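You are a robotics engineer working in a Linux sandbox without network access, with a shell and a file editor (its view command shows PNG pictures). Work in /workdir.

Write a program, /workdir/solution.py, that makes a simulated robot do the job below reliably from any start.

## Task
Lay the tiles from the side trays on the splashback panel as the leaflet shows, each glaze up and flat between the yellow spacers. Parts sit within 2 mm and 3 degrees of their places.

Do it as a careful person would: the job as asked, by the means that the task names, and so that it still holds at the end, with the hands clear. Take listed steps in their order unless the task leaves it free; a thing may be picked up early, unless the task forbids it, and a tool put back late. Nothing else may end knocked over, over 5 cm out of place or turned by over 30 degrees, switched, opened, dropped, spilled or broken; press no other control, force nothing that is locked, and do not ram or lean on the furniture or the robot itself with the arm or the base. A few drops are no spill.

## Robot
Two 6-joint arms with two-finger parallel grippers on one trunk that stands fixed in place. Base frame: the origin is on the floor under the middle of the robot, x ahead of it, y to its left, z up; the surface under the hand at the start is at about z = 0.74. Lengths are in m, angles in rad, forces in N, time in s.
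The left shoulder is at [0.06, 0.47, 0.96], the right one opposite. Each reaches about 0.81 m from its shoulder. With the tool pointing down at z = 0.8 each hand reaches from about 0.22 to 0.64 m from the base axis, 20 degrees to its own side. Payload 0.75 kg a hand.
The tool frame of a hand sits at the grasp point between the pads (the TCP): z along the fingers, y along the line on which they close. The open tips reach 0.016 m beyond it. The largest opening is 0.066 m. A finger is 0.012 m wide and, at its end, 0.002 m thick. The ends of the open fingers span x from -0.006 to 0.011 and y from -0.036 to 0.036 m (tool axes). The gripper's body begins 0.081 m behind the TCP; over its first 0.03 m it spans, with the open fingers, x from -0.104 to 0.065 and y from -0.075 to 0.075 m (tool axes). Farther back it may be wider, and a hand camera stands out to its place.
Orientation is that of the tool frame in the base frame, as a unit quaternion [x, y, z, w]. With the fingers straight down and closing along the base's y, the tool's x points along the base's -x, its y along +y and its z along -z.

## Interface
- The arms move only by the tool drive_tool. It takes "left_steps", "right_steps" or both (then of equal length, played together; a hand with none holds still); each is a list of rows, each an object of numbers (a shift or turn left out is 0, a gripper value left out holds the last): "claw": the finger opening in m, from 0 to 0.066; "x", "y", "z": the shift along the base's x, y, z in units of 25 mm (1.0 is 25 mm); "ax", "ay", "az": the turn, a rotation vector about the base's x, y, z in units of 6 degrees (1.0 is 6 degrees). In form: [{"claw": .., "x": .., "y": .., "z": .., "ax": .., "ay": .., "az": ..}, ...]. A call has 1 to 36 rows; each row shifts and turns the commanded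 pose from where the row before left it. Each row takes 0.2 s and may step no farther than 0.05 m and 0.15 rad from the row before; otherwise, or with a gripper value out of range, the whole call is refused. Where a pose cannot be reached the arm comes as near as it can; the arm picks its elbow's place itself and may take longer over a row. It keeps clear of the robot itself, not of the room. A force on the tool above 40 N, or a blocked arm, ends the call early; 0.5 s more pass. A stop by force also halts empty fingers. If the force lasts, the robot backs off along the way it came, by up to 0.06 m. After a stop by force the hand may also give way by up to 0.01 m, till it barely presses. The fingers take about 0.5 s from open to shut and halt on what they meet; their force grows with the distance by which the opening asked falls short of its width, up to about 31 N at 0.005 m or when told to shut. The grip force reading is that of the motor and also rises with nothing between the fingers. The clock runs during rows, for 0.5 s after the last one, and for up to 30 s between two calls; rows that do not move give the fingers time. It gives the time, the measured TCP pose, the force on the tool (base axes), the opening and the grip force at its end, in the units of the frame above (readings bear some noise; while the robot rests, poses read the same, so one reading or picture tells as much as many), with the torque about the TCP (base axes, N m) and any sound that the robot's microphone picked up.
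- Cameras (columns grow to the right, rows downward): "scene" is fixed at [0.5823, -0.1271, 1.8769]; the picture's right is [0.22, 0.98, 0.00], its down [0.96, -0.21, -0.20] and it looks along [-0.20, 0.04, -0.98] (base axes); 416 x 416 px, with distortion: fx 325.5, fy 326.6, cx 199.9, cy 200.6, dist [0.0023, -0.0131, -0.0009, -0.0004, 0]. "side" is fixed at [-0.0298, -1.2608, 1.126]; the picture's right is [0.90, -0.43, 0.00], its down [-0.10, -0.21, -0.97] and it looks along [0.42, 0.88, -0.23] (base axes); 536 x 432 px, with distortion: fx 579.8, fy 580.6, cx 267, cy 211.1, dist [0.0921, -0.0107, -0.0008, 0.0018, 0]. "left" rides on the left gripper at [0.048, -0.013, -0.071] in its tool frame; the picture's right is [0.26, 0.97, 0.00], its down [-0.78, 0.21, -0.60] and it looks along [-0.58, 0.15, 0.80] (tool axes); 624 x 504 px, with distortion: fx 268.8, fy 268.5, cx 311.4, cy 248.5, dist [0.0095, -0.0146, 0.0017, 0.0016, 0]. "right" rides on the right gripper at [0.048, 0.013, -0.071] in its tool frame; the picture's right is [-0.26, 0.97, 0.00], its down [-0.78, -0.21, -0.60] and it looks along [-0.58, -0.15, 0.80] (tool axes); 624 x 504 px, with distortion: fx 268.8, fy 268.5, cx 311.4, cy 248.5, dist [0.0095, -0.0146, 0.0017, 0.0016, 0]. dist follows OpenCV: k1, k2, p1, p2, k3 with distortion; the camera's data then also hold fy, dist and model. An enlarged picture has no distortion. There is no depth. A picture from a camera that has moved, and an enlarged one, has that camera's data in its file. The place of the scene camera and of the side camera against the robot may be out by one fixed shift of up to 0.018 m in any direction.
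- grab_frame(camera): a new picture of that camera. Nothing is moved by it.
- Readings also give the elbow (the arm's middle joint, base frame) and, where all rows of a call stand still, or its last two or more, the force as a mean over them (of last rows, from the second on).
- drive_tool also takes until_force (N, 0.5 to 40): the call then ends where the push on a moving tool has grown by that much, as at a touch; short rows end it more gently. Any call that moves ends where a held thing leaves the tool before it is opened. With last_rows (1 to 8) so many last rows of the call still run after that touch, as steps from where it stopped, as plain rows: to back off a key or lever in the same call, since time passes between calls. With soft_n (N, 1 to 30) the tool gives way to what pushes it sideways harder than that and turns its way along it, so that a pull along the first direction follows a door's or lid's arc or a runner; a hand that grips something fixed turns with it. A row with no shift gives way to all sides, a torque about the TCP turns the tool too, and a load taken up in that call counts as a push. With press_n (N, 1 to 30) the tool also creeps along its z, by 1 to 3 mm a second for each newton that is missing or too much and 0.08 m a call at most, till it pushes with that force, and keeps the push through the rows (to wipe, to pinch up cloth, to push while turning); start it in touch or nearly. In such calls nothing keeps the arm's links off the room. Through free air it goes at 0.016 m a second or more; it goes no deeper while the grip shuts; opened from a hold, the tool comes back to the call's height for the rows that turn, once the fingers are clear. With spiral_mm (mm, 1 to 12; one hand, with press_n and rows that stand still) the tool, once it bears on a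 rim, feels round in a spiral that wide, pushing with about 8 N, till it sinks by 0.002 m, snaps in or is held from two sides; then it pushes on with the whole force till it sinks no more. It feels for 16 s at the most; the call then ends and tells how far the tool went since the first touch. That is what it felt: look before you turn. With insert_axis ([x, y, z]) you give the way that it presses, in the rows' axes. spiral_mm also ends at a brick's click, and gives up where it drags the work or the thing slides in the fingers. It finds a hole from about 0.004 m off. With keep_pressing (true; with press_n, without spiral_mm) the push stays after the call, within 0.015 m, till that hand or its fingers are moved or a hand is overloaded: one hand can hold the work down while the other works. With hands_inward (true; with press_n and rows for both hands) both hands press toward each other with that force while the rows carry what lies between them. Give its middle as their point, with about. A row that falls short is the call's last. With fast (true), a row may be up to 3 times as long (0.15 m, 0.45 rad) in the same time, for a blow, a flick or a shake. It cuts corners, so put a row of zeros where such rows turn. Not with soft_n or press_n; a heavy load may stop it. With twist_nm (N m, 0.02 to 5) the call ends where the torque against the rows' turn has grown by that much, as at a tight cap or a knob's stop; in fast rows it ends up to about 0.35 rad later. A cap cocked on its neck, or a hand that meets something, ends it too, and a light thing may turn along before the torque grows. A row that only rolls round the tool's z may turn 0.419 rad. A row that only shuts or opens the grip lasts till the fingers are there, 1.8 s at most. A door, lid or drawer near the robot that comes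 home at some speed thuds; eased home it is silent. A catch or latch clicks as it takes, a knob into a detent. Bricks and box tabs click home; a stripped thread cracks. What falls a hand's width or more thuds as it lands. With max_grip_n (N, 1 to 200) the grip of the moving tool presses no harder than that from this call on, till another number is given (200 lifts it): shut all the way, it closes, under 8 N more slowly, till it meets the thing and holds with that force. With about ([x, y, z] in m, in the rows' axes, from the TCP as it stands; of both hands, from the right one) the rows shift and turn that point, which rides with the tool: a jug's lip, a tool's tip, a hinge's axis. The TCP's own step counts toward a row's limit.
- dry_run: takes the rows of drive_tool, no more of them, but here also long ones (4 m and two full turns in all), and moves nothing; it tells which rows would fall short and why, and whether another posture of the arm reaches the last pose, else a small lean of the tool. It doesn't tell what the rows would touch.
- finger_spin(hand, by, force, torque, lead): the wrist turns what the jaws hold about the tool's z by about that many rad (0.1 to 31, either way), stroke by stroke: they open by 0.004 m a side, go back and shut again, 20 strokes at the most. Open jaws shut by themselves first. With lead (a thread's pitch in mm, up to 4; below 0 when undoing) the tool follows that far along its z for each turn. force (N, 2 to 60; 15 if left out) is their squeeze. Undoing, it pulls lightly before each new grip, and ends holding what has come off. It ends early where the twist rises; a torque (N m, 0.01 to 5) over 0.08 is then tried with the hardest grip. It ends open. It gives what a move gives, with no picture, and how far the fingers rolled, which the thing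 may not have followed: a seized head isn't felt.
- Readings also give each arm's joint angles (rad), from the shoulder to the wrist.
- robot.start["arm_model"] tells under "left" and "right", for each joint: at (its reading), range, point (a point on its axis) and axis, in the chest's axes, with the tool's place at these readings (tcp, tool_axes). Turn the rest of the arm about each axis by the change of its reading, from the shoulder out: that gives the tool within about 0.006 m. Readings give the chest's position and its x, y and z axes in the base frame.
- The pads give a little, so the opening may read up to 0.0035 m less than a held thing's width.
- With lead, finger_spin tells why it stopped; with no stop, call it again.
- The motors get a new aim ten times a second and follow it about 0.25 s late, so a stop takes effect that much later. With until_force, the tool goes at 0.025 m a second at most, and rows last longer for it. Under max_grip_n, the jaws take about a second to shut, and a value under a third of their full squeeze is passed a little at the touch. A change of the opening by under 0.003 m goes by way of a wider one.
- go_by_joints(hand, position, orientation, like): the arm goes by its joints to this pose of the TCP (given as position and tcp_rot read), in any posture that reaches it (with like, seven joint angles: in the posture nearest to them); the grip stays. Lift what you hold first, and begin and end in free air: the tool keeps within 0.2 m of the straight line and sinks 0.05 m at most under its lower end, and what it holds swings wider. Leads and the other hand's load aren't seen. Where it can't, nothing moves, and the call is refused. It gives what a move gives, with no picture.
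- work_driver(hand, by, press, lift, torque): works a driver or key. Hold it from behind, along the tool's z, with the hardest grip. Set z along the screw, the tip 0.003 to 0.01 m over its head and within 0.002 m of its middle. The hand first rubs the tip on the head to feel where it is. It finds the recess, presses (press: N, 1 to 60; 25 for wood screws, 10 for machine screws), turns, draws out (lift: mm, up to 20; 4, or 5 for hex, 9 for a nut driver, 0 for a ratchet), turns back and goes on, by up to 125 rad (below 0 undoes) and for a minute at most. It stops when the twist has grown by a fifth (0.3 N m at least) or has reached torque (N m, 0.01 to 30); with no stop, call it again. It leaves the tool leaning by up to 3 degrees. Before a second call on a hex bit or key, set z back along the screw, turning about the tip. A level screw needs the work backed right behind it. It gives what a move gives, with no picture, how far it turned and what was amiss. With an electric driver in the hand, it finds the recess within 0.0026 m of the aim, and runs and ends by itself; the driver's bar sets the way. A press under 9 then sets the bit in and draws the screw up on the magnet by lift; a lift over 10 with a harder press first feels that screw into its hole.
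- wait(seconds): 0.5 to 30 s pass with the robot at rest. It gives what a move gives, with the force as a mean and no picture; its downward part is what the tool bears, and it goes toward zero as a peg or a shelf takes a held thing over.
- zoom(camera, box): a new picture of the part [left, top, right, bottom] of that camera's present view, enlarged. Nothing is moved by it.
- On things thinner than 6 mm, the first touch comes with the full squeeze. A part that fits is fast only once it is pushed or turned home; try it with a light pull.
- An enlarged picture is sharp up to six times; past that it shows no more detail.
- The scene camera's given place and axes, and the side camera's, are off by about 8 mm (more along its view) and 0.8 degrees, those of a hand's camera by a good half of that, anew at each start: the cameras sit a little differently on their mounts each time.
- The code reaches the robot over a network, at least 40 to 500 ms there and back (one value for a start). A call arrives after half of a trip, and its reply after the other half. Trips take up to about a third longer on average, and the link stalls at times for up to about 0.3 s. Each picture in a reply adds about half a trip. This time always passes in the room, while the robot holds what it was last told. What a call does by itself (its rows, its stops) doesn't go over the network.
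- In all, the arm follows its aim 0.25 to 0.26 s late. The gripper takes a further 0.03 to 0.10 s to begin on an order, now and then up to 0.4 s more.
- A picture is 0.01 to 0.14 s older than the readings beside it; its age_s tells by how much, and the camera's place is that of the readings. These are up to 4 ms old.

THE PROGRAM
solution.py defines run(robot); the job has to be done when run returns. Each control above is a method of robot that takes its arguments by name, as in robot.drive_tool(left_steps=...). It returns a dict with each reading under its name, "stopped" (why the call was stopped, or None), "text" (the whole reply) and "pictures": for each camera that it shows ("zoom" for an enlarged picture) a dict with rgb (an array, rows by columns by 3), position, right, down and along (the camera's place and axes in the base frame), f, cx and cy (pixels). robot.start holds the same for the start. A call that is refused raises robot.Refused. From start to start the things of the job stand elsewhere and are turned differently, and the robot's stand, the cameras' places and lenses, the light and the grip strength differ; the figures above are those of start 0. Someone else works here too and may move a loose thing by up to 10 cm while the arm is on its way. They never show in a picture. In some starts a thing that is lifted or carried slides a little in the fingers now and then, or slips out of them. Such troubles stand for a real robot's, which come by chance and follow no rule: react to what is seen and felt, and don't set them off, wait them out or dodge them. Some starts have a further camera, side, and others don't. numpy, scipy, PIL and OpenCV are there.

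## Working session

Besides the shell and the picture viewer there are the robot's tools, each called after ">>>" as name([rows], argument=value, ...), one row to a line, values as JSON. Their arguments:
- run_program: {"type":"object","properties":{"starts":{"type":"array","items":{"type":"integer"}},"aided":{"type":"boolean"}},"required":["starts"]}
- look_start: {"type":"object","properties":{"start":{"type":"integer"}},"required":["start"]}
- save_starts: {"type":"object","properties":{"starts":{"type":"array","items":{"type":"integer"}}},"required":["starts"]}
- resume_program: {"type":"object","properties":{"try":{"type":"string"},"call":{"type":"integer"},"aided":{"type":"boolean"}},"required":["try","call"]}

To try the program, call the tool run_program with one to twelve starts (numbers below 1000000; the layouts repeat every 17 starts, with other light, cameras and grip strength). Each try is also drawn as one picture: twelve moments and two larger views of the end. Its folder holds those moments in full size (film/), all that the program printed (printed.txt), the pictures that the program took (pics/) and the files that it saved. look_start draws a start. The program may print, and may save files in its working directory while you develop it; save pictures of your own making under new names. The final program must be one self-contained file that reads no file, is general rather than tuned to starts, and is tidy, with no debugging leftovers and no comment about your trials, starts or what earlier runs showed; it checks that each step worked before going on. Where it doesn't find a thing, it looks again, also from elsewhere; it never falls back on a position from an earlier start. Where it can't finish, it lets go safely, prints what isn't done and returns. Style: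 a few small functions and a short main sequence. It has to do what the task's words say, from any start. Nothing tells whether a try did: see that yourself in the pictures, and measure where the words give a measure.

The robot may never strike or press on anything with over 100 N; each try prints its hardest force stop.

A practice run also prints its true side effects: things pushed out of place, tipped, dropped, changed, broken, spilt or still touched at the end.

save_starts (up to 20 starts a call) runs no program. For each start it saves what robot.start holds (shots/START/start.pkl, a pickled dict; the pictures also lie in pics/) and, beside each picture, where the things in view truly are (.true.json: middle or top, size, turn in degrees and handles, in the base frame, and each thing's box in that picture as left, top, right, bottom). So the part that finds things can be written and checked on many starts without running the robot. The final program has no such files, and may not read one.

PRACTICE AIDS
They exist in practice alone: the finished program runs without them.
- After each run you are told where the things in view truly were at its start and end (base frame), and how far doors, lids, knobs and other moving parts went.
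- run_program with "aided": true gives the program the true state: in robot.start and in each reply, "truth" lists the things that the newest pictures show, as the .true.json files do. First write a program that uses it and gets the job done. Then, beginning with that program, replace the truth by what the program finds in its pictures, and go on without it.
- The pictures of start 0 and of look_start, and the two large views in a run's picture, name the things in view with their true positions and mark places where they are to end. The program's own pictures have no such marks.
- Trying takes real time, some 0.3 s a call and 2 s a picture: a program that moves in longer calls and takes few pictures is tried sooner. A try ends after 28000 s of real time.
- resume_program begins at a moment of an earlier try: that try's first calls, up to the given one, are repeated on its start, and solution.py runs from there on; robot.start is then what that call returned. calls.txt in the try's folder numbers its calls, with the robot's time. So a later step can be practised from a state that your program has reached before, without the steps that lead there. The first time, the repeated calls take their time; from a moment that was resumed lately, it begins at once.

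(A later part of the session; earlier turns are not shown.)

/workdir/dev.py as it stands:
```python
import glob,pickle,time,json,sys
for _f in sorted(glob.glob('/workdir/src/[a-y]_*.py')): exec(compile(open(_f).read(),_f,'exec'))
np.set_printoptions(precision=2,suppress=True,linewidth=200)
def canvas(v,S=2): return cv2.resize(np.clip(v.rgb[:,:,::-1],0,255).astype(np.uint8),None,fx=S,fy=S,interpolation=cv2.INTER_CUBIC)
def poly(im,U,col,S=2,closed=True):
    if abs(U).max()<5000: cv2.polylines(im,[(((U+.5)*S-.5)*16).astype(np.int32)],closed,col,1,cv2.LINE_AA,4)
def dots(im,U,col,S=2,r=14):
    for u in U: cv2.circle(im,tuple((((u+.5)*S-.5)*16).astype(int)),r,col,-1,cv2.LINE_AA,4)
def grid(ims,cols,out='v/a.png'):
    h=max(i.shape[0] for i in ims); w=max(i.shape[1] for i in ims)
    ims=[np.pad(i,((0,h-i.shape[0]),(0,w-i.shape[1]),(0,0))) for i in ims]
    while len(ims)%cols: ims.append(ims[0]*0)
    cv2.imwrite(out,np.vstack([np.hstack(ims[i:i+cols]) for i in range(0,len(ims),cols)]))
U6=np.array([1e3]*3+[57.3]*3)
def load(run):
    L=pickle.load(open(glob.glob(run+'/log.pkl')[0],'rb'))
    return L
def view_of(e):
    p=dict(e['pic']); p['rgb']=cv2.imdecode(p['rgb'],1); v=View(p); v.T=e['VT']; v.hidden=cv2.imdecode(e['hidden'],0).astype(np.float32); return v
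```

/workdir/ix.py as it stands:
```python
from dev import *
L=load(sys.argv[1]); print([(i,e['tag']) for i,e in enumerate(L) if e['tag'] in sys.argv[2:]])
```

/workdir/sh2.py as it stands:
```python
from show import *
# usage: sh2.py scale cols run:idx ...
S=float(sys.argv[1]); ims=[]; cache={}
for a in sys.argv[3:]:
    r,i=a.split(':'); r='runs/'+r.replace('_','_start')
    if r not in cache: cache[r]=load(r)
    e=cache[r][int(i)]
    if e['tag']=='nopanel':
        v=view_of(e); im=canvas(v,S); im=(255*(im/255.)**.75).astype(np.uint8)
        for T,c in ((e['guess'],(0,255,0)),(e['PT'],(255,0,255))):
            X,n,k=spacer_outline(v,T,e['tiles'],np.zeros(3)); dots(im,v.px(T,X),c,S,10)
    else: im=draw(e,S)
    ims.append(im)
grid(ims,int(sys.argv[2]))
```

View /workdir/runs/033_start99/film.png

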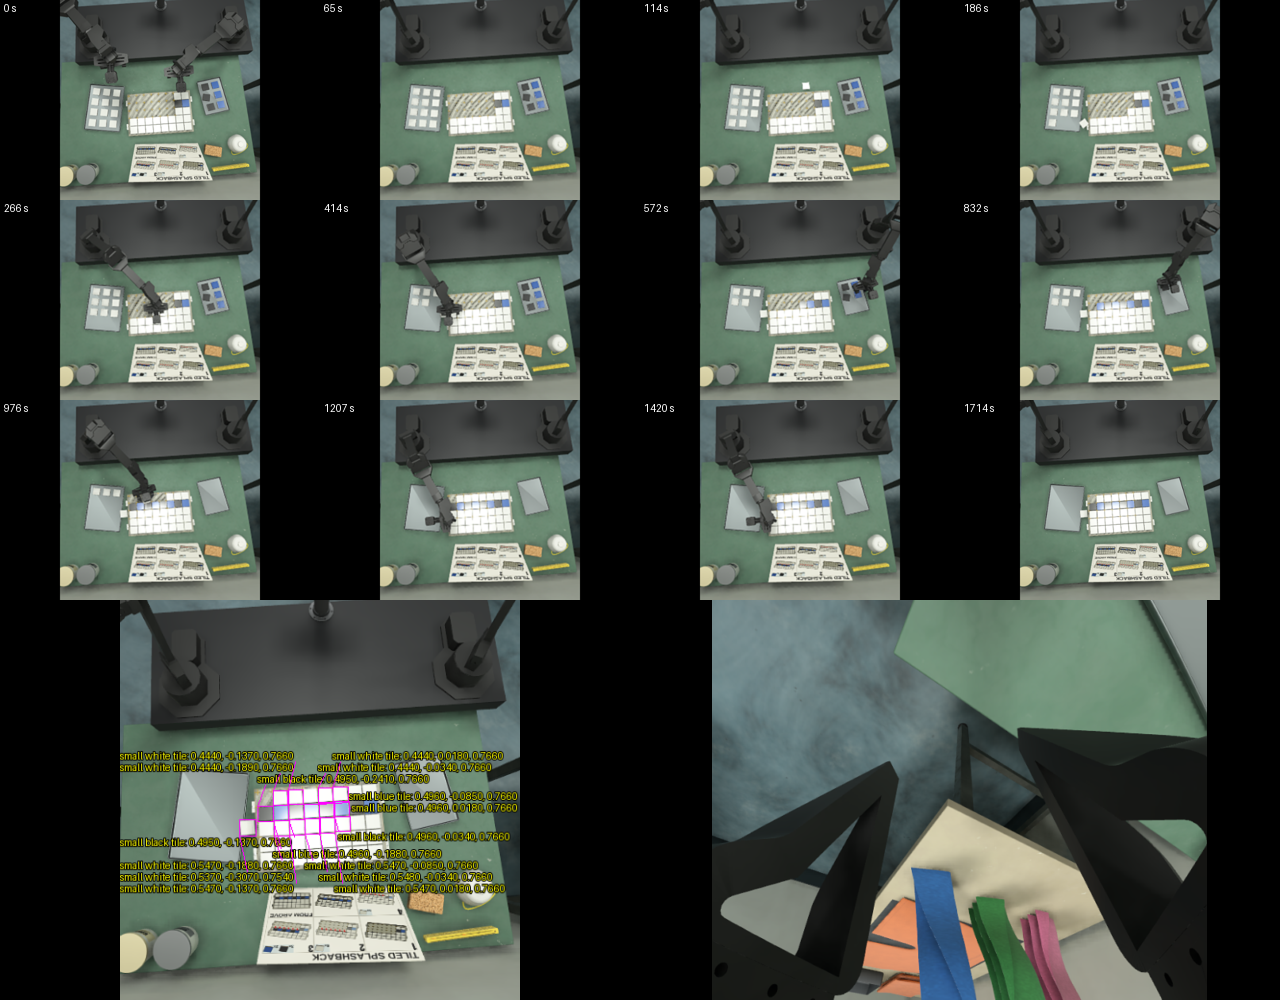

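```bash
cd /workdir && for s in 99 100 101; do python3 ix.py runs/033_start$s examine spot survey | tail -c 1500; echo; done; grep -n -E "examine|TROUBLE|survey" runs/033_start99/notes.txt | sed -E 's/ +/ /g' | cut -c1-170 | head -70
```

```text
11, 'survey'), (312, 'survey'), (313, 'survey'), (314, 'survey'), (315, 'examine'), (316, 'spot'), (317, 'survey'), (318, 'survey'), (319, 'survey'), (320, 'survey'), (321, 'survey'), (322, 'survey'), (323, 'examine'), (324, 'survey'), (325, 'survey'), (326, 'survey'), (327, 'survey'), (328, 'survey'), (329, 'survey'), (330, 'examine'), (331, 'survey'), (332, 'survey'), (333, 'survey'), (334, 'survey'), (335, 'survey'), (336, 'survey'), (337, 'survey'), (338, 'survey'), (339, 'survey'), (340, 'survey'), (341, 'survey'), (342, 'survey'), (343, 'examine'), (344, 'survey'), (345, 'survey'), (346, 'survey'), (347, 'survey'), (348, 'survey'), (349, 'survey'), (350, 'examine'), (351, 'spot'), (352, 'survey'), (353, 'survey'), (354, 'survey'), (355, 'survey'), (356, 'survey'), (357, 'survey'), (358, 'examine'), (359, 'survey'), (360, 'survey'), (361, 'survey'), (362, 'survey'), (363, 'survey'), (364, 'survey'), (365, 'examine'), (366, 'survey'), (367, 'survey'), (368, 'survey'), (369, 'survey'), (370, 'survey'), (371, 'survey'), (372, 'examine'), (373, 'survey'), (374, 'survey'), (375, 'survey'), (376, 'survey'), (377, 'survey'), (378, 'survey'), (379, 'examine'), (380, 'survey'), (381, 'survey'), (382, 'survey'), (383, 'survey'), (384, 'survey'), (385, 'survey'), (386, 'examine'), (387, 'survey'), (388, 'survey'), (389, 'survey'), (390, 'survey'), (391, 'survey'), (392, 'survey'), (393, 'survey'), (394, 'survey'), (395, 'survey'), (396, 'survey'), (397, 'survey'), (398, 'survey')]

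, (289, 'survey'), (290, 'survey'), (291, 'spot'), (293, 'survey'), (294, 'survey'), (295, 'survey'), (296, 'survey'), (297, 'survey'), (298, 'survey'), (299, 'examine'), (300, 'spot'), (303, 'survey'), (304, 'survey'), (305, 'survey'), (306, 'survey'), (307, 'survey'), (308, 'survey'), (309, 'spot'), (310, 'survey'), (311, 'survey'), (312, 'survey'), (313, 'survey'), (314, 'survey'), (315, 'survey'), (316, 'survey'), (317, 'survey'), (318, 'survey'), (319, 'survey'), (320, 'survey'), (321, 'survey'), (322, 'examine'), (323, 'spot'), (325, 'survey'), (326, 'survey'), (327, 'survey'), (328, 'survey'), (329, 'survey'), (330, 'survey'), (331, 'spot'), (332, 'survey'), (333, 'survey'), (334, 'survey'), (335, 'survey'), (336, 'survey'), (337, 'survey'), (338, 'examine'), (339, 'spot'), (342, 'survey'), (343, 'survey'), (344, 'survey'), (345, 'survey'), (346, 'survey'), (347, 'survey'), (348, 'spot'), (350, 'survey'), (351, 'survey'), (352, 'survey'), (353, 'survey'), (354, 'survey'), (355, 'survey'), (356, 'examine'), (357, 'spot'), (359, 'survey'), (360, 'survey'), (361, 'survey'), (362, 'survey'), (363, 'survey'), (364, 'survey'), (365, 'spot'), (366, 'survey'), (367, 'survey'), (368, 'survey'), (369, 'survey'), (370, 'survey'), (371, 'survey'), (372, 'examine'), (373, 'spot'), (375, 'survey'), (376, 'survey'), (377, 'survey'), (378, 'survey'), (379, 'survey'), (380, 'survey'), (381, 'survey'), (382, 'survey'), (383, 'survey'), (384, 'survey'), (385, 'survey'), (386, 'survey')]

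'spot'), (348, 'survey'), (349, 'survey'), (350, 'survey'), (351, 'survey'), (352, 'survey'), (353, 'survey'), (354, 'spot'), (357, 'survey'), (358, 'survey'), (359, 'survey'), (360, 'survey'), (361, 'survey'), (362, 'survey'), (363, 'spot'), (367, 'survey'), (368, 'survey'), (369, 'survey'), (370, 'survey'), (371, 'survey'), (372, 'survey'), (373, 'survey'), (374, 'survey'), (375, 'survey'), (376, 'survey'), (377, 'survey'), (378, 'survey'), (379, 'spot'), (382, 'survey'), (383, 'survey'), (384, 'survey'), (385, 'survey'), (386, 'survey'), (387, 'survey'), (388, 'spot'), (391, 'survey'), (392, 'survey'), (393, 'survey'), (394, 'survey'), (395, 'survey'), (396, 'survey'), (397, 'spot'), (400, 'survey'), (401, 'survey'), (402, 'survey'), (403, 'survey'), (404, 'survey'), (405, 'survey'), (406, 'spot'), (409, 'survey'), (410, 'survey'), (411, 'survey'), (412, 'survey'), (413, 'survey'), (414, 'survey'), (415, 'spot'), (418, 'survey'), (419, 'survey'), (420, 'survey'), (421, 'survey'), (422, 'survey'), (423, 'survey'), (424, 'spot'), (427, 'survey'), (428, 'survey'), (429, 'survey'), (430, 'survey'), (431, 'survey'), (432, 'survey'), (433, 'spot'), (436, 'survey'), (437, 'survey'), (438, 'survey'), (439, 'survey'), (440, 'survey'), (441, 'survey'), (442, 'survey'), (443, 'survey'), (444, 'survey'), (445, 'survey'), (446, 'survey'), (447, 'survey'), (448, 'spot'), (451, 'survey'), (452, 'survey'), (453, 'survey'), (454, 'survey'), (455, 'survey'), (456, 'survey'), (457, 'spot')]

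4:survey 18 whi(0.69 1.01 0.99) whi(0.66 1.02 0.99) blu(0.66 0.59 2.33) whi(0.64 0.99 0.99) bla(0.64 0.45 1.03) bla(0.64 0.49 1.02) whi(0.64 1.02 0.99) blu(0.63 0.62 2.13
27:TROUBLE stopped in row 9 (right hand): the held thing left the tool; the commanded pose is now the measured one 176.7
28:survey 17 whi*0.595,-0.305(0.69 0.88 0.99) unshown []
30: examine 1.00 [-2.91 3. 13.01 5.05 5.21 -1.4 ]
75:TROUBLE stopped in row 7 (right hand): the held thing left the tool; the commanded pose is now the measured one 320.1
76:survey 15 whi*0.531,-0.302(0.68 1.01 0.99) bla*0.579,-0.299(0.32 0.36 1.09) unshown []
94:TROUBLE stopped in row 8 (right hand): the held thing left the tool; the commanded pose is now the measured one 386.0
95:survey 13 whi*0.541,-0.241(0.75 1.06 1.01) whi*0.531,-0.303(0.66 0.97 0.99) unshown []
97: examine 1.00 [ 0.61 -0.68 1.57 -5.56 -0.68 -1.24]
117:TROUBLE stopped in row 15 (left hand): the held thing left the tool; the commanded pose is now the measured one 474.3
118:survey 13 whi*0.531,-0.302(0.68 1.00 0.99) blu*0.506,0.050(0.54 0.76 1.58) bla*0.580,-0.299(0.31 0.46 1.09) unshown [(1, 6)]
120: examine 1.00 [ 0.59 -0.46 9.3 0.24 0.21 1.18]
202: examine 0.64 [ 6.06 -0.24 7.35 1.96 -25.52 -5.54]
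203:TROUBLE a stray tile was not made out 799.8
204:survey 8 whi*0.531,-0.302(0.68 1.00 0.99) bla*0.579,-0.299(0.32 0.35 1.08) unshown []
239:TROUBLE stopped in row 15 (right hand): the held thing left the tool; the commanded pose is now the measured one 941.0
240:survey 6 whi*0.531,-0.302(0.67 1.01 0.98) whi*0.450,-0.144(0.59 0.86 0.98) bla*0.579,-0.301(0.32 0.35 1.07) unshown []
242: examine 1.00 [ 2.94 -1.67 4.71 -2.43 -12.26 0.73]
293: examine 1.00 [ 0.09 -2.79 5.11 -18.48 2.62 3.08]
299:TROUBLE a tile was lost from sight 1104.0
300:survey 2 whi*0.531,-0.302(0.68 1.03 0.96) bla*0.580,-0.299(0.31 0.48 1.05) unshown []
302: examine 1.00 [ -0.45 -3.09 6.23 -21.47 3.32 2. ]
309: examine 0.64 [ 1.94 -1.52 1.05 2.25 -11.95 -2.83]
310:TROUBLE a stray tile was not made out 1146.7
311:survey 2 bla*0.531,-0.306(0.68 1.04 0.96) bla*0.580,-0.299(0.31 0.48 1.06) unshown []
313: examine 0.68 [ 4.05 0.34 6.28 1.56 -25.45 -5.96]
314:TROUBLE a stray tile was not made out 1173.9
315:survey 2 bla*0.531,-0.306(0.67 1.04 0.97) bla*0.579,-0.301(0.31 0.35 1.07) unshown []
317: examine 0.67 [ 2.96 1.97 -1.9 1.67 -12.87 -3.02]
318:TROUBLE a stray tile was not made out 1201.7
319:survey 2 bla*0.531,-0.306(0.68 1.03 0.97) bla*0.579,-0.299(0.32 0.35 1.05) unshown []
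321: examine 0.61 [ 2.24 -3.46 5.9 -23.29 3.47 -0.31]
322:TROUBLE a stray tile was not made out 1228.3
323:survey 2 bla*0.531,-0.306(0.68 1.03 0.97) bla*0.580,-0.299(0.32 0.48 1.06) unshown []
325: examine 0.44 [ 3.49 -3.34 -0.79 1.99 0.22 -3.85]
326:TROUBLE a stray tile was not made out 1254.9
327:survey 2 bla*0.531,-0.306(0.68 1.03 0.96) bla*0.580,-0.299(0.32 0.48 1.04) unshown []
329: examine 0.66 [ 7.8 -2.75 6.19 1.48 -25.86 -6.27]
330:TROUBLE a stray tile was not made out 1281.0
331:survey 2 bla*0.531,-0.306(0.68 1.04 0.96) bla*0.579,-0.299(0.31 0.46 1.05) unshown []
332:survey 2 bla*0.531,-0.306(0.67 1.04 0.96) bla*0.579,-0.301(0.32 0.35 1.06) unshown []
334: examine 0.70 [ 3.2 1.91 -1.78 1.89 -13.23 -2.83]
335:TROUBLE a stray tile was not made out 1315.8
336:survey 2 bla*0.531,-0.306(0.67 1.03 0.96) bla*0.580,-0.299(0.31 0.48 1.05) unshown []
338: examine 0.54 [-1.49 -2.17 2.91 0.26 0.86 -4.07]
339:TROUBLE a stray tile was not made out 1341.7
340:survey 2 bla*0.531,-0.306(0.67 1.04 0.97) bla*0.580,-0.299(0.32 0.48 1.05) unshown []
342: examine 0.44 [ 3.52 -3.36 -0.96 2.12 0.26 -3.7 ]
343:TROUBLE a stray tile was not made out 1367.9
344:survey 2 bla*0.531,-0.306(0.68 1.04 0.97) bla*0.580,-0.299(0.32 0.48 1.05) unshown []
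346: examine 0.53 [ 0.59 -1.73 -0.23 0.61 -0. -4.01]
347:TROUBLE a stray tile was not made out 1394.0
348:survey 2 bla*0.531,-0.306(0.68 1.03 0.96) bla*0.579,-0.301(0.32 0.35 1.05) unshown []
350: examine 0.73 [ 4.95 1.73 -1.47 3.25 -12.1 -3.3 ]
354:TROUBLE a tile is not where it was 1430.5
355:survey 2 bla*0.531,-0.306(0.68 1.04 0.96) bla*0.580,-0.299(0.32 0.48 1.06) unshown []
357: examine 0.65 [ 8.66 -2.74 7.36 3.36 -26.41 -5.92]
358:TROUBLE a stray tile was not made out 1454.5
359:survey 2 bla*0.531,-0.306(0.68 1.04 0.97) bla*0.580,-0.299(0.32 0.48 1.06) unshown []
361: examine 0.45 [ 4.94 -3.42 -3.87 0.92 -8.91 -4.78]
362:TROUBLE a stray tile was not made out 1481.0
363:survey 2 bla*0.531,-0.306(0.68 1.03 0.97) bla*0.579,-0.301(0.32 0.35 1.06) unshown []
364:survey 2 bla*0.531,-0.306(0.68 1.03 0.97) bla*0.580,-0.299(0.31 0.48 1.06) unshown []
366: examine 0.53 [ 0.55 -1.66 -0.37 0.79 -0.03 -4.12]
367:TROUBLE a stray tile was not made out 1515.8
368:survey 2 bla*0.531,-0.306(0.68 1.03 0.96) bla*0.579,-0.301(0.32 0.35 1.05) unshown []
370: examine 0.70 [ 2.49 1.88 -1.41 2.48 -11.95 -2.94]
374:TROUBLE a tile is not where it was 1554.4
375:survey 2 bla*0.531,-0.306(0.68 1.03 0.96) bla*0.580,-0.299(0.32 0.48 1.06) unshown []
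377: examine 0.68 [ 8.96 -2.79 7.33 2.85 -26.48 -6.01]
```

```bash
cd /workdir && sed -n 285,316p runs/033_start99/notes.txt | sed -E 's/ +/ /g' | cut -c1-190; python3 - <<'E'
from dev import *
L=load('runs/033_start99'); print([(i,e['tag']) for i,e in enumerate(L) if e['tag'] in ('examine','spot') and i>190])
E
cat show.py
```

```text
 held 0.92 0.00 [-0.16 0.07 -0.04 -0.03 -0.05 -0.02] depth 5.2 0.0468
 lay z 28.0 roll 0 panel 0.94 [ 0.99 0.89 130. ] [-0.99 -1.5 -1.89 0.02 0.15 -0.03] aside 1.52 above -1.8 [2.5, 1.2, 4.4] 0.683
 held 0.98 0.00 [-0.17 0.05 -0.04 -0.03 -0.05 -0.02] depth 5.2 0.0468
 lay z 12.0 roll 0 panel 0.90 [ 1. 0.8 111. ] [-0.08 -1.34 -1.35 0.01 -0.31 0. ] aside 1.34 above -1.2 [-0.6, 0.3, 3.4] 0.718
 held 1.00 0.00 [-0.17 0.02 -0.05 -0.04 -0.04 -0.02] depth 5.2 0.0468
 lay z 3.4 roll 0 panel 0.94 [ 1. 0.88 106. ] [-0.36 0.44 -0.21 -0.01 0.31 -0.1 ] aside 0.48 above -0.1 [1.1, 0.4, 4.8] 0.739
 laid 0.92 0.92 panel 0.87 [ 0.99 0.74 105. ] [-0.02 -0.53 -0.1 -0.02 -0.12 0.18] white
MOVE (0, 0) white right direct [ 531.5 -302.5 0. ] lean 18 back 1 t 1087.8
 examine 1.00 [ 0.09 -2.79 5.11 -18.48 2.62 3.08]
 on panel [118.54 -41.47 -11.89 -18.49 2.57 3.38]
MOVE (0, 0) white right direct [ 531.59 -305.29 -86.07] lean 18 back -12 t 1092.6
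 spot 0.73 [ 2.7 -0.76 0.59 -0.78 -1.04 -0.98] 0.37
 wide 0.62 0.61 [ 0.63 -1.17 -0.03 -0.36 -0.55 -0.13]
 pick 0.62 [-0.63 1.16 0.01 0.31 0.43 0.14] black [82. 79. 64.] [78. 76. 61.] [187. 188. 177.] [-5.0, -2.9, 4.5]
TROUBLE a tile was lost from sight 1104.0
survey 2 whi*0.531,-0.302(0.68 1.03 0.96) bla*0.580,-0.299(0.31 0.48 1.05) unshown []
MOVE (0, 0) white right direct [ 531.5 -302.5 0. ] lean 18 back 1 t 1112.8
 examine 1.00 [ -0.45 -3.09 6.23 -21.47 3.32 2. ]
 on panel [118.01 -41.78 -10.77 -21.48 3.26 2.3 ]
MOVE (0, 0) white right direct [ 531.05 -305.59 -86.84] lean 18 back -12 t 1129.2
 spot 0.78 [ 1.1 0.07 -0.97 -0.23 1.65 0.39] 0.11
 wide 0.70 0.70 [-0.42 -0.77 -0.36 0.14 -0.06 0.18]
 pick 0.70 [ 0.42 0.77 0.36 -0.12 0.05 -0.17] black [89. 87. 70.] [86. 84. 67.] [205. 206. 194.] [-1.0, -0.2, 4.9]
MOVE (0, 0) white right direct [ 579.5 -299.5 -87.01] lean 18 back 1 t 1142.9
 examine 0.64 [ 1.94 -1.52 1.05 2.25 -11.95 -2.83]
TROUBLE a stray tile was not made out 1146.7
survey 2 bla*0.531,-0.306(0.68 1.04 0.96) bla*0.580,-0.299(0.31 0.48 1.06) unshown []
MOVE (0, 0) white right direct [ 579.5 -299.5 3. ] lean 18 back 1 t 1157.8
 examine 0.68 [ 4.05 0.34 6.28 1.56 -25.45 -5.96]
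TROUBLE a stray tile was not made out 1173.9
survey 2 bla*0.531,-0.306(0.67 1.04 0.97) bla*0.579,-0.301(0.31 0.35 1.07) unshown []
MOVE (0, 0) white right direct [ 578.87 -300.74 -87.01] lean 18 back 1 t 1184.6
[(194, 'examine'), (195, 'spot'), (203, 'spot'), (211, 'spot'), (219, 'spot'), (227, 'examine'), (228, 'spot'), (236, 'examine'), (237, 'spot'), (239, 'examine'), (246, 'examine'), (253, 'examine'), (260, 'examine'), (267, 'examine'), (274, 'examine'), (287, 'examine'), (294, 'examine'), (301, 'examine'), (308, 'examine'), (315, 'examine'), (316, 'spot'), (323, 'examine'), (330, 'examine'), (343, 'examine'), (350, 'examine'), (351, 'spot'), (358, 'examine'), (365, 'examine'), (372, 'examine'), (379, 'examine'), (386, 'examine')]
from dev import *
def draw(e,S=1.5):
    v=view_of(e); im=canvas(v,S); im=(255*(im/255.)**.75).astype(np.uint8)
    T=e['H'] if 'H' in e else e.get('T')
    if T is not None and 'colour' in e:
        X,n,k,_=tile_outline(v,T); dots(im,v.px(T,X),(0,0,255),S,12)
    if 'cell' in e:
        X,n,k=spacer_outline(v,e['T'],e['laid']+[inv(e['T'])@e['H']],np.zeros(3)); dots(im,v.px(e['T'],X),(255,0,255),S,10)
    cv2.putText(im,'%s %s'%(e['tag'],e.get('h','')),(5,20),0,.7,(0,255,0),2)
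    return im
if __name__=='__main__':
    L=load(sys.argv[1]); S=float(sys.argv[2]); cols=int(sys.argv[3])
    if len(sys.argv)==4: print([(i,e['tag']) for i,e in enumerate(L)])
    else: grid([draw(L[int(i)],S) for i in sys.argv[4:]],cols)
```

```bash
cd /workdir && python3 sh2.py 1.2 2 033_99:227 033_99:229 033_99:238 033_99:239
```

```text
(no output)
```

View /workdir/v/a.png

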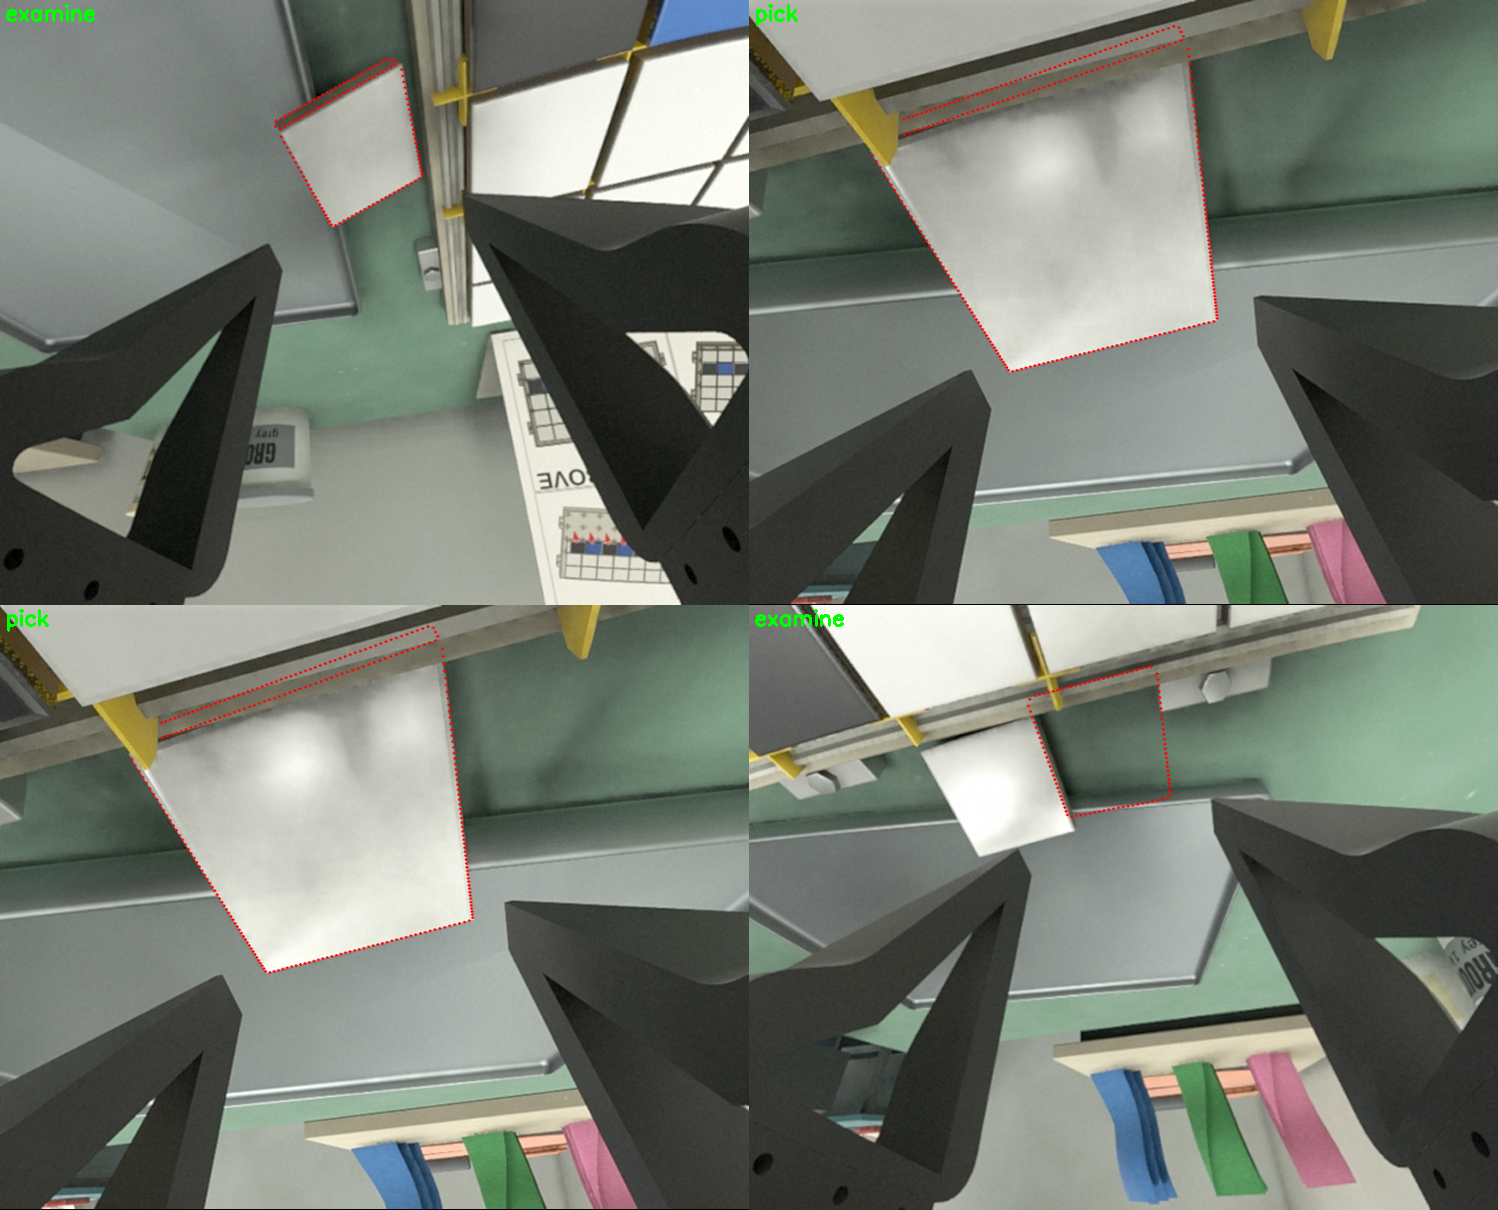

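```bash
cd /workdir && n=$(grep -n "MOVE (0, 0)" runs/033_start100/notes.txt | head -1 | cut -d: -f1); grep -E "TROUBLE|survey" runs/033_start100/notes.txt | sed -E 's/ +/ /g' | cut -c1-130 | head -24;  sed -n "$n,+62p" runs/033_start100/notes.txt | sed -E 's/ +/ /g' | cut -c1-170; python3 - <<'E'
from dev import *
L=load('runs/033_start100'); print([(i,e['tag']) for i,e in enumerate(L) if e['tag'] in ('examine','spot','pick') and i>200])
E
```

```text
survey 18 whi(0.67 1.05 0.98) whi(0.67 1.04 0.98) whi(0.64 1.05 0.98) bla(0.63 0.46 1.00) whi(0.63 1.00 0.98) whi(0.62 1.04 0.98) 
TROUBLE stopped in row 11 (right hand): the held thing left the tool; the commanded pose is now the measured one 333.4
survey 15 whi*0.575,-0.202(0.48 1.05 0.95) unshown []
TROUBLE a tile is not where it was 1056.7
survey 1 whi*0.575,-0.211(0.75 1.16 1.02) unshown []
TROUBLE a tile is not where it was 1084.5
survey 1 whi*0.576,-0.210(0.75 1.12 1.01) unshown []
TROUBLE a stray tile was not made out 1107.2
survey 1 whi*0.576,-0.210(0.75 1.12 1.01) unshown []
TROUBLE a stray tile was not made out 1131.4
survey 1 whi*0.576,-0.210(0.75 1.12 1.01) unshown []
TROUBLE stopped in row 6 (right hand): the force on the tool passed its limit at 40 N (the readings are from after the stop); the 
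survey 1 whi*0.577,-0.211(0.75 1.12 1.01) unshown []
TROUBLE a tile was lost from sight 1192.0
survey 1 whi*0.576,-0.210(0.75 1.12 1.01) unshown []
TROUBLE stopped in row 7 (right hand): the force on the tool passed its limit at 40 N (the readings are from after the stop); the 
survey 1 whi*0.577,-0.211(0.75 1.12 1.01) unshown []
survey 1 whi*0.577,-0.211(0.75 1.12 1.01) unshown []
TROUBLE a tile was lost from sight 1260.4
survey 1 whi*0.576,-0.210(0.74 1.12 1.01) unshown []
TROUBLE stopped in row 7 (right hand): the force on the tool passed its limit at 40 N (the readings are from after the stop); the 
survey 1 whi*0.577,-0.211(0.74 1.16 1.01) unshown []
TROUBLE a tile is not where it was 1317.3
survey 1 whi*0.576,-0.210(0.74 1.12 1.01) unshown []
MOVE (0, 0) white right direct [ 575. -202. -15.] lean 18 back 1 t 1033.9
 examine 0.81 [ 4.44 -9.06 -5.13 -0.17 -1.76 15.78]
 on panel [155.64 -39.59 -22.13 -0.38 -1.72 1.33]
MOVE (0, 0) white right direct [ 576.94 -211.9 90.77] lean 8 back 3 t 1048.4
 spot 0.56 [ 6.82 4.14 -0.37 0.96 -0.12 -0.2 ] 1.56
TROUBLE a tile is not where it was 1056.7
survey 1 whi*0.575,-0.211(0.75 1.16 1.02) unshown []
MOVE (0, 0) white right direct [ 575. -211. 90.01] lean 8 back 3 t 1065.0
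 examine 0.77 [ 4.02 1.8 -4.08 -0.6 -9.08 0.08]
 on panel [151.85 -34.71 -21.08 6.7 -7.58 90.43]
MOVE (0, 0) white right direct [ 573.2 -206.98 89.88] lean 18 back 8 t 1078.9
 spot 0.62 [10.03 0.8 -1.64 0.48 -0.68 -0.17] 1.95
TROUBLE a tile is not where it was 1084.5
survey 1 whi*0.576,-0.210(0.75 1.12 1.01) unshown []
MOVE (0, 0) white right direct [ 576. -210.5 90.01] lean 18 back 8 t 1092.7
 examine 0.64 [ 4.05 2.98 -0.91 1.53 12.09 2.11]
TROUBLE a stray tile was not made out 1107.2
survey 1 whi*0.576,-0.210(0.75 1.12 1.01) unshown []
MOVE (0, 0) white right direct [ 576. -210.5 90.01] lean 18 back 8 t 1117.1
 examine 0.61 [ 3.11 2.31 0.29 0.57 13.65 3.59]
TROUBLE a stray tile was not made out 1131.4
survey 1 whi*0.576,-0.210(0.75 1.12 1.01) unshown []
MOVE (0, 0) white right direct [ 576. -210.5 0. ] lean 18 back 1 t 1141.8
 examine 1.00 [ 0.81 -0.72 -4.08 0.13 -0.01 0.89]
 on panel [155.5 -38.92 -21.08 0.13 -0.01 1.45]
MOVE (0, 0) white right direct [ 576.81 -211.22 0.89] lean 18 back 1 t 1155.7
 spot 1.00 [-0.08 0.01 -0.25 -0.26 -0.31 -0.1 ] 0.80
 pick 1.00 [-0.63 -0.33 0.66 0.21 0.07 -0.09] white [89. 94. 86.] [68. 63. 51.] [177. 177. 165.] [-14.4, -8.6, 16.2]
FORCE STOP stopped in row 3 (right hand): the force on the tool passed its limit at 40 N (the readings are from after the stop); the commanded pose is now the measured on
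TROUBLE stopped in row 6 (right hand): the force on the tool passed its limit at 40 N (the readings are from after the stop); the commanded pose is now the measured one 1
survey 1 whi*0.577,-0.211(0.75 1.12 1.01) unshown []
MOVE (0, 0) white right direct [ 576.81 -211.22 90.9 ] lean 18 back 8 t 1174.2
 spot 0.71 [ 9.01 3.64 -1.38 -0.54 0.81 0.65] 2.14
 wide 0.51 0.51 [-4.73 0.01 -0.07 -0.03 -0.77 -0.02]
 pick 0.51 [4.47 0. 0.13 0.08 0.3 0.05] black [44. 45. 41.] [83. 89. 85.] [196. 196. 185.] [1.4, -0.1, 4.4]
TROUBLE a tile was lost from sight 1192.0
survey 1 whi*0.576,-0.210(0.75 1.12 1.01) unshown []
MOVE (0, 0) white right direct [ 576. -210.5 0. ] lean 18 back 1 t 1200.1
 examine 1.00 [ 0.84 -0.6 -3.92 0.04 -0.01 0.88]
 on panel [155.53 -38.8 -20.92 0.04 -0.01 1.43]
MOVE (0, 0) white right direct [ 576.84 -211.1 0.88] lean 18 back 1 t 1214.7
 spot 1.00 [-0.2 0.09 -0.37 -0.19 -0.3 -0.02] 0.79
 pick 1.00 [-0.58 -0.03 0.83 0.22 0.23 0.04] white [94. 99. 92.] [71. 66. 54.] [185. 186. 173.] [-9.9, -5.1, 15.5]
FORCE STOP stopped in row 4 (right hand): the force on the tool passed its limit at 40 N (the readings are from after the stop); the commanded pose is now the measured on
TROUBLE stopped in row 7 (right hand): the force on the tool passed its limit at 40 N (the readings are from after the stop); the commanded pose is now the measured one 1
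survey 1 whi*0.577,-0.211(0.75 1.12 1.01) unshown []
survey 1 whi*0.577,-0.211(0.75 1.12 1.01) unshown []
MOVE (0, 0) white right direct [ 576.84 -211.1 90.89] lean 18 back 8 t 1234.2
 spot 0.73 [ 9.34 3.69 -1.44 -0.3 0.48 0.59] 2.14
 wide 0.51 0.52 [-4.67 0.15 0.22 -0.22 -0.46 0.11]
 pick 0.51 [ 4.47 -0.15 -0.16 0.25 0.13 -0.07] black [52. 53. 48.] [ 95. 102. 97.] [224. 224. 210.] [-2.3, -1.4, 4.2]
TROUBLE a tile was lost from sight 1260.4
survey 1 whi*0.576,-0.210(0.74 1.12 1.01) unshown []
MOVE (0, 0) white right direct [ 576. -210.5 0. ] lean 18 back 1 t 1268.6
 examine 1.00 [ 0.55 -0.87 -3.1 0.37 0.02 0.8 ]
 on panel [155.25 -39.06 -20.1 0.37 0.02 1.35]
MOVE (0, 0) white right direct [ 576.55 -211.37 0.8 ] lean 18 back 1 t 1284.3
 spot 1.00 [ 0.02 -0.13 -0.16 -0.21 -0.04 0.01] 0.09
 pick 1.00 [-0.75 -0.1 0.93 0.14 0.13 -0.04] white [84. 88. 82.] [62. 58. 48.] [165. 165. 154.] [-10.1, -4.6, 20.2]
FORCE STOP stopped in row 3 (right hand): the force on the tool passed its limit at 41 N (the readings are from after the stop); the commanded pose is now the measured on
TROUBLE stopped in row 7 (right hand): the force on the tool passed its limit at 40 N (the readings are from after the stop); the commanded pose is now the measured one 1
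survey 1 whi*0.577,-0.211(0.74 1.16 1.01) unshown []
MOVE (0, 0) white right direct [ 576.55 -211.37 90.8 ] lean 18 back 8 t 1303.4
[(204, 'examine'), (205, 'spot'), (212, 'examine'), (219, 'examine'), (226, 'examine'), (227, 'spot'), (228, 'pick'), (235, 'spot'), (236, 'pick'), (243, 'examine'), (244, 'spot'), (245, 'pick'), (258, 'spot'), (259, 'pick'), (266, 'examine'), (267, 'spot'), (268, 'pick'), (275, 'spot'), (282, 'examine'), (283, 'spot'), (284, 'pick'), (291, 'spot'), (292, 'pick'), (299, 'examine'), (300, 'spot'), (301, 'pick'), (302, 'pick'), (309, 'spot'), (322, 'examine'), (323, 'spot'), (324, 'pick'), (331, 'spot'), (338, 'examine'), (339, 'spot'), (340, 'pick'), (341, 'pick'), (348, 'spot'), (349, 'pick'), (356, 'examine'), (357, 'spot'), (358, 'pick'), (365, 'spot'), (372, 'examine'), (373, 'spot'), (374, 'pick')]
```

```bash
cd /workdir && python3 sh2.py 1.0 3 033_100:204 033_100:205 033_100:226 033_100:228 033_100:236 033_100:302
```

```text
(no output)
```

View /workdir/v/a.png

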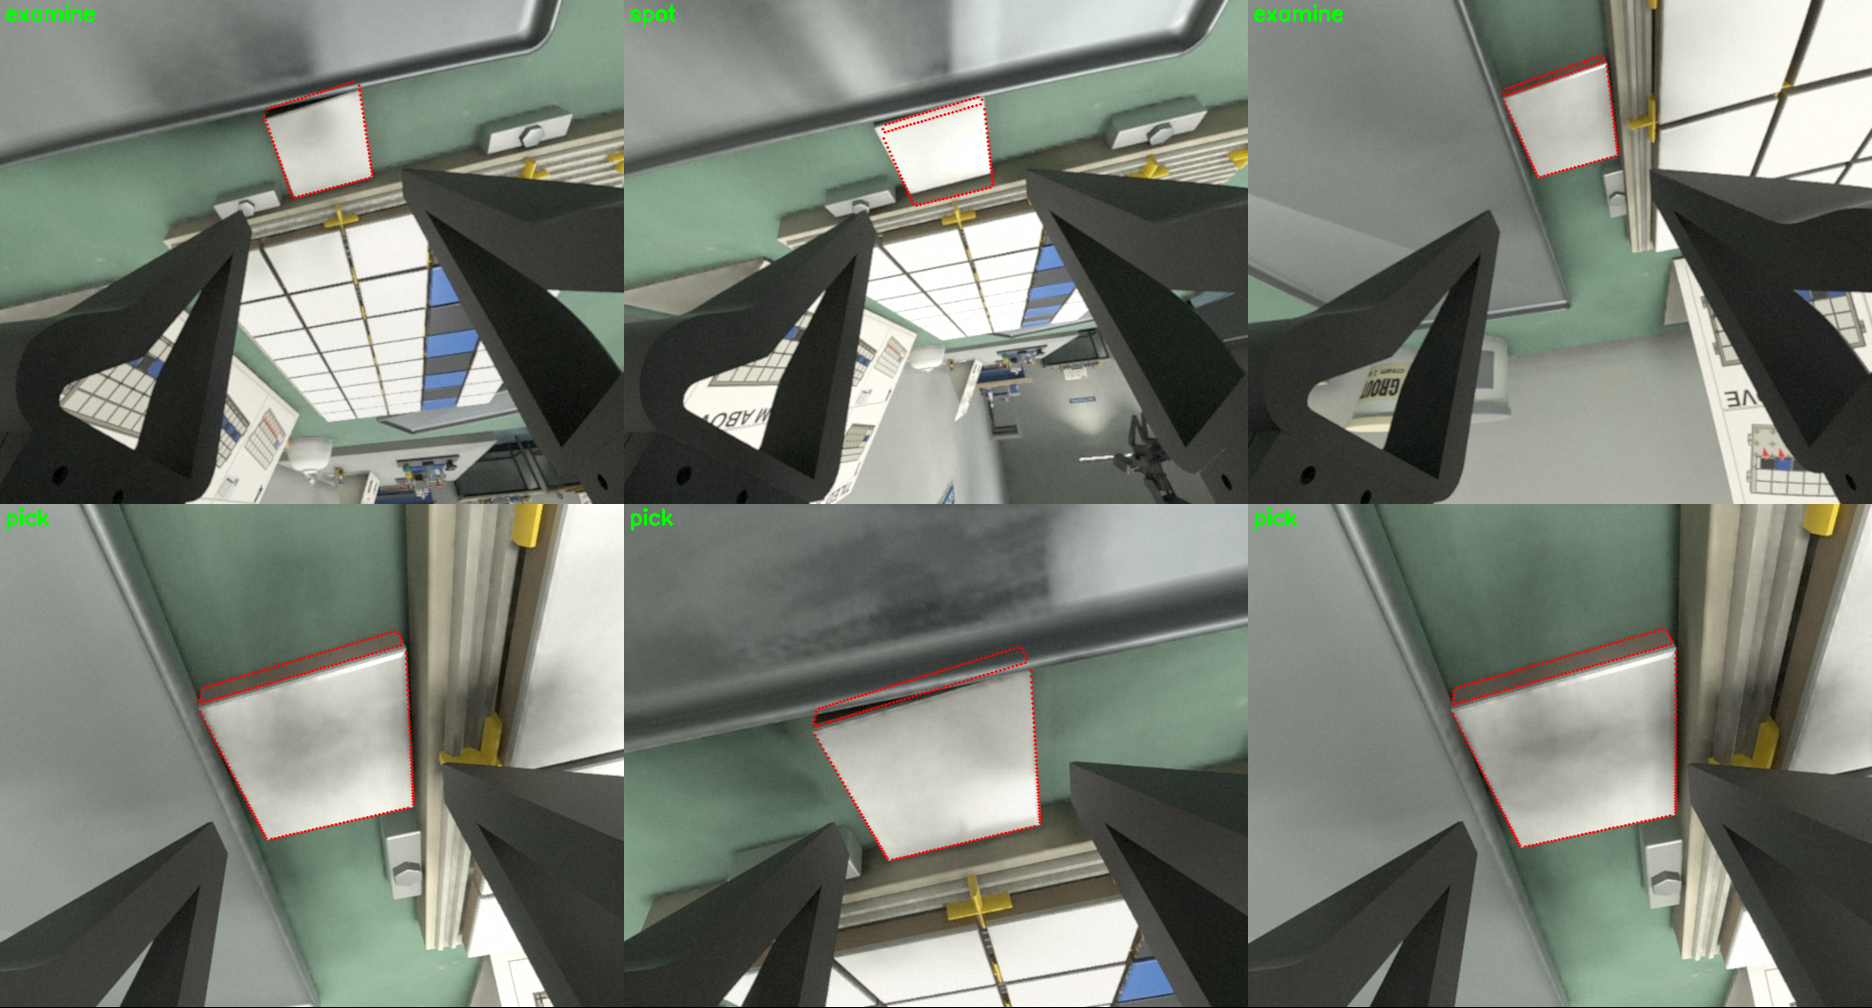

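```bash
cd /workdir && grep -E "TROUBLE|survey" runs/033_start101/notes.txt | sed -E 's/ +/ /g' | cut -c1-110 | head -44;  tail -42 runs/033_start101/notes.txt | sed -E 's/ +/ /g' | cut -c1-150
```

```text
survey 18 whi(0.70 1.04 1.05) blu(0.68 0.69 2.35) whi(0.68 1.03 1.01) blu(0.67 0.73 2.11) bla(0.67 0.39 0.98) 
TROUBLE a tile slipped out of the fingers 87.1
survey 18 unshown []
TROUBLE a tile is not where it was 352.6
survey 13 whi*0.640,-0.447(0.60 1.06 1.03) unshown []
TROUBLE stopped in row 5 (left hand): the held thing left the tool; the commanded pose is now the measured one
survey 12 blu*0.508,-0.004(0.66 0.75 1.84) unshown []
TROUBLE stopped in row 9 (right hand): the held thing left the tool; the commanded pose is now the measured on
survey 8 blu*0.502,-0.110(0.55 0.67 2.23) unshown []
TROUBLE a tile is not where it was 691.5
survey 8 blu*0.502,-0.110(0.55 0.67 2.23) unshown []
TROUBLE stopped in row 8 (right hand): the held thing left the tool; the commanded pose is now the measured on
survey 8 blu*0.512,-0.100(0.61 0.49 2.71) unshown []
TROUBLE stopped in row 7 (right hand): the held thing left the tool; the commanded pose is now the measured on
survey 8 blu*0.509,-0.112(0.63 0.70 2.04) unshown []
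TROUBLE stopped in row 18 (left hand): the held thing left the tool; the commanded pose is now the measured on
survey 7 bla*0.374,-0.003(0.46 0.77 1.02) unshown []
TROUBLE stopped in row 12 (right hand): the held thing left the tool; the commanded pose is now the measured o
survey 6 whi*0.479,-0.087(0.71 1.03 1.00) unshown [(1, 1)]
TROUBLE stopped in row 8 (right hand): the held thing left the tool; the commanded pose is now the measured on
survey 4 whi*0.502,-0.276(0.70 1.10 1.09) unshown []
TROUBLE the fingers did not get down beside a tile 1126.9
survey 4 whi*0.501,-0.277(0.70 1.10 1.09) unshown []
TROUBLE the fingers did not get down beside a tile 1158.1
survey 4 whi*0.501,-0.277(0.69 1.10 1.09) unshown []
TROUBLE the fingers did not get down beside a tile 1191.4
survey 4 whi*0.501,-0.277(0.69 1.10 1.09) unshown []
TROUBLE the fingers did not get down beside a tile 1221.4
survey 4 whi*0.501,-0.277(0.68 1.10 1.09) unshown []
TROUBLE stopped in row 6 (right hand): the held thing left the tool; the commanded pose is now the measured on
survey 3 whi*0.490,-0.269(0.51 1.11 1.10) unshown []
TROUBLE no white tile can be brought to its place 1409.8
survey 1 whi*0.502,-0.276(0.67 1.11 1.10) unshown []
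TROUBLE the fingers did not close on a tile 1456.5
survey 1 whi*0.502,-0.275(0.65 1.12 1.10) unshown []
TROUBLE the fingers did not get down beside a tile 1492.5
survey 1 whi*0.499,-0.268(0.65 1.11 1.10) unshown []
TROUBLE the fingers did not close on a tile 1531.2
survey 1 whi*0.499,-0.268(0.65 1.12 1.10) unshown []
TROUBLE the fingers did not get down beside a tile 1566.0
survey 1 whi*0.499,-0.268(0.64 1.12 1.10) unshown []
TROUBLE the fingers did not close on a tile 1601.6
survey 1 whi*0.499,-0.268(0.65 1.12 1.10) unshown []
TROUBLE the fingers did not get down beside a tile 1638.9
MOVE (0, 0) white right direct [ 498.57 -268.34 -21.77] lean 18 back 1 t 1719.0
 spot 0.99 [ 0.93 -3.41 -0.55 -0.11 0.91 0.65] 0.16
 pick 0.96 [ 1.12 0.26 0.22 -0.19 -0.59 -0.17] white [77. 78. 72.] [47. 42. 34.] [179. 180. 170.] [-1.4, -0.2, 4.3]
 pick 0.75 [ 0.38 -0.24 0.15 -0.05 -0.33 -0.08] white [67. 68. 63.] [38. 34. 27.] [153. 155. 148.] [1.2, 0.4, 5.6]
TROUBLE the fingers did not close on a tile 1747.9
survey 1 whi*0.499,-0.268(0.65 1.12 1.10) unshown []
MOVE (0, 0) white right direct [ 498.57 -268.34 68.21] lean 18 back 1 t 1755.2
 spot 1.00 [-1.4 4.58 1.37 1.7 -1.28 -1.24] 2.63
 pick 1.00 [ 1.5 -0.72 -0.67 -0.76 -0.25 -0.03] white [90. 92. 86.] [69. 62. 50.] [209. 211. 200.] [1.1, 0.5, 3.9]
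 pick 1.00 [-0.28 -0.16 0.5 -0.21 -0.13 -0.09] white [88. 90. 84.] [66. 60. 49.] [204. 207. 197.] [-6.9, -5.7, 20.1]
TROUBLE the fingers did not get down beside a tile 1779.0
survey 1 whi*0.499,-0.268(0.64 1.12 1.10) unshown []
MOVE (0, 0) white right direct [ 498.57 -268.34 -21.77] lean 18 back 1 t 1786.6
 spot 1.00 [ -1.25 -10.91 -1.92 0.01 2.17 1.3 ] 0.68
 pick 0.98 [ 0.75 0.33 1.1 0.36 -0.7 0.04] white [74. 75. 70.] [45. 41. 32.] [177. 180. 169.] [0.2, -0.5, 4.9]
 pick 0.80 [ 0.08 -0.12 -0.09 0.13 -0.22 0.06] white [77. 78. 73.] [45. 40. 32.] [174. 178. 167.] [1.6, 0.4, 4.7]
TROUBLE the fingers did not close on a tile 1813.1
survey 1 whi*0.499,-0.268(0.66 1.12 1.10) unshown []
MOVE (0, 0) white right direct [ 498.57 -268.34 68.21] lean 18 back 1 t 1820.5
 spot 1.00 [ 0.18 -1.04 0.19 0.08 -0.73 0.13] 0.18
 pick 1.00 [ 1.24 -1.24 -0.72 -0.42 -0.17 -0.24] white [92. 94. 88.] [70. 63. 51.] [218. 221. 210.] [1.4, 1.1, 5.3]
 pick 1.00 [-0.32 0.04 0.72 -0.08 -0.17 0.08] white [89. 91. 85.] [68. 61. 50.] [210. 213. 203.] [-5.2, -4.1, 21.5]
TROUBLE the fingers did not get down beside a tile 1844.2
survey 1 whi*0.499,-0.268(0.64 1.12 1.10) unshown []
MOVE (0, 0) white right direct [ 498.57 -268.34 -21.77] lean 18 back 1 t 1851.9
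 spot 0.97 [ -1.37 -13.14 -2.43 0.1 1.88 1.55] 0.68
 pick 0.91 [ 0.34 -0.37 0.6 0.51 -1.05 0.17] white [77. 78. 72.] [48. 43. 34.] [190. 193. 182.] [-4.6, -2.3, 4.5]
 pick 0.76 [ 0.09 0.29 0.04 0.09 -0.12 -0.04] white [73. 75. 69.] [45. 40. 32.] [167. 169. 159.] [-0.2, 0.3, 4.9]
TROUBLE the fingers did not close on a tile 1880.7
survey 1 whi*0.499,-0.268(0.66 1.12 1.10) unshown []
survey 1 whi*0.499,-0.268(0.66 1.12 1.10) unshown []
MOVE (0, 0) white right direct [ 498.57 -268.34 68.21] lean 18 back 1 t 1888.0
 spot 1.00 [-0.02 0.88 2.36 1.04 -1.42 -0.86] 2.51
 pick 1.00 [ 1.58 -1.27 -0.33 -0.87 -0.31 -0.18] white [92. 94. 87.] [70. 63. 51.] [217. 218. 208.] [1.0, 0.0, 5.8]
 pick 1.00 [-0.34 0.02 0.54 -0.21 -0.12 -0.16] white [92. 94. 88.] [71. 64. 52.] [217. 220. 208.] [-5.5, -4.8, 20.1]
TROUBLE the fingers did not get down beside a tile 1920.1
survey 1 whi*0.499,-0.268(0.65 1.12 1.10) unshown []
MOVE (0, 0) white right direct [ 498.57 -268.34 -21.77] lean 18 back 1 t 1927.8
 spot 0.99 [ 0.34 -2.85 -0.47 0.39 1.31 0.56] 0.16
 pick 0.80 [ 1. 0.08 0.64 0.2 -0.38 -0.16] white [78. 79. 73.] [49. 44. 35.] [177. 179. 169.] [-2.3, -0.9, 5.4]
 pick 0.90 [ 0.34 -0.2 0.35 0.01 -0.25 -0.05] white [74. 76. 70.] [45. 41. 32.] [163. 166. 157.] [0.0, -0.1, 4.9]
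TROUBLE the fingers did not close on a tile 1956.0
```

```bash
cd /workdir && python3 sh2.py 1.0 3 033_101:424 033_101:425 033_101:426 033_101:433 033_101:434 033_101:435
```

```text
(no output)
```

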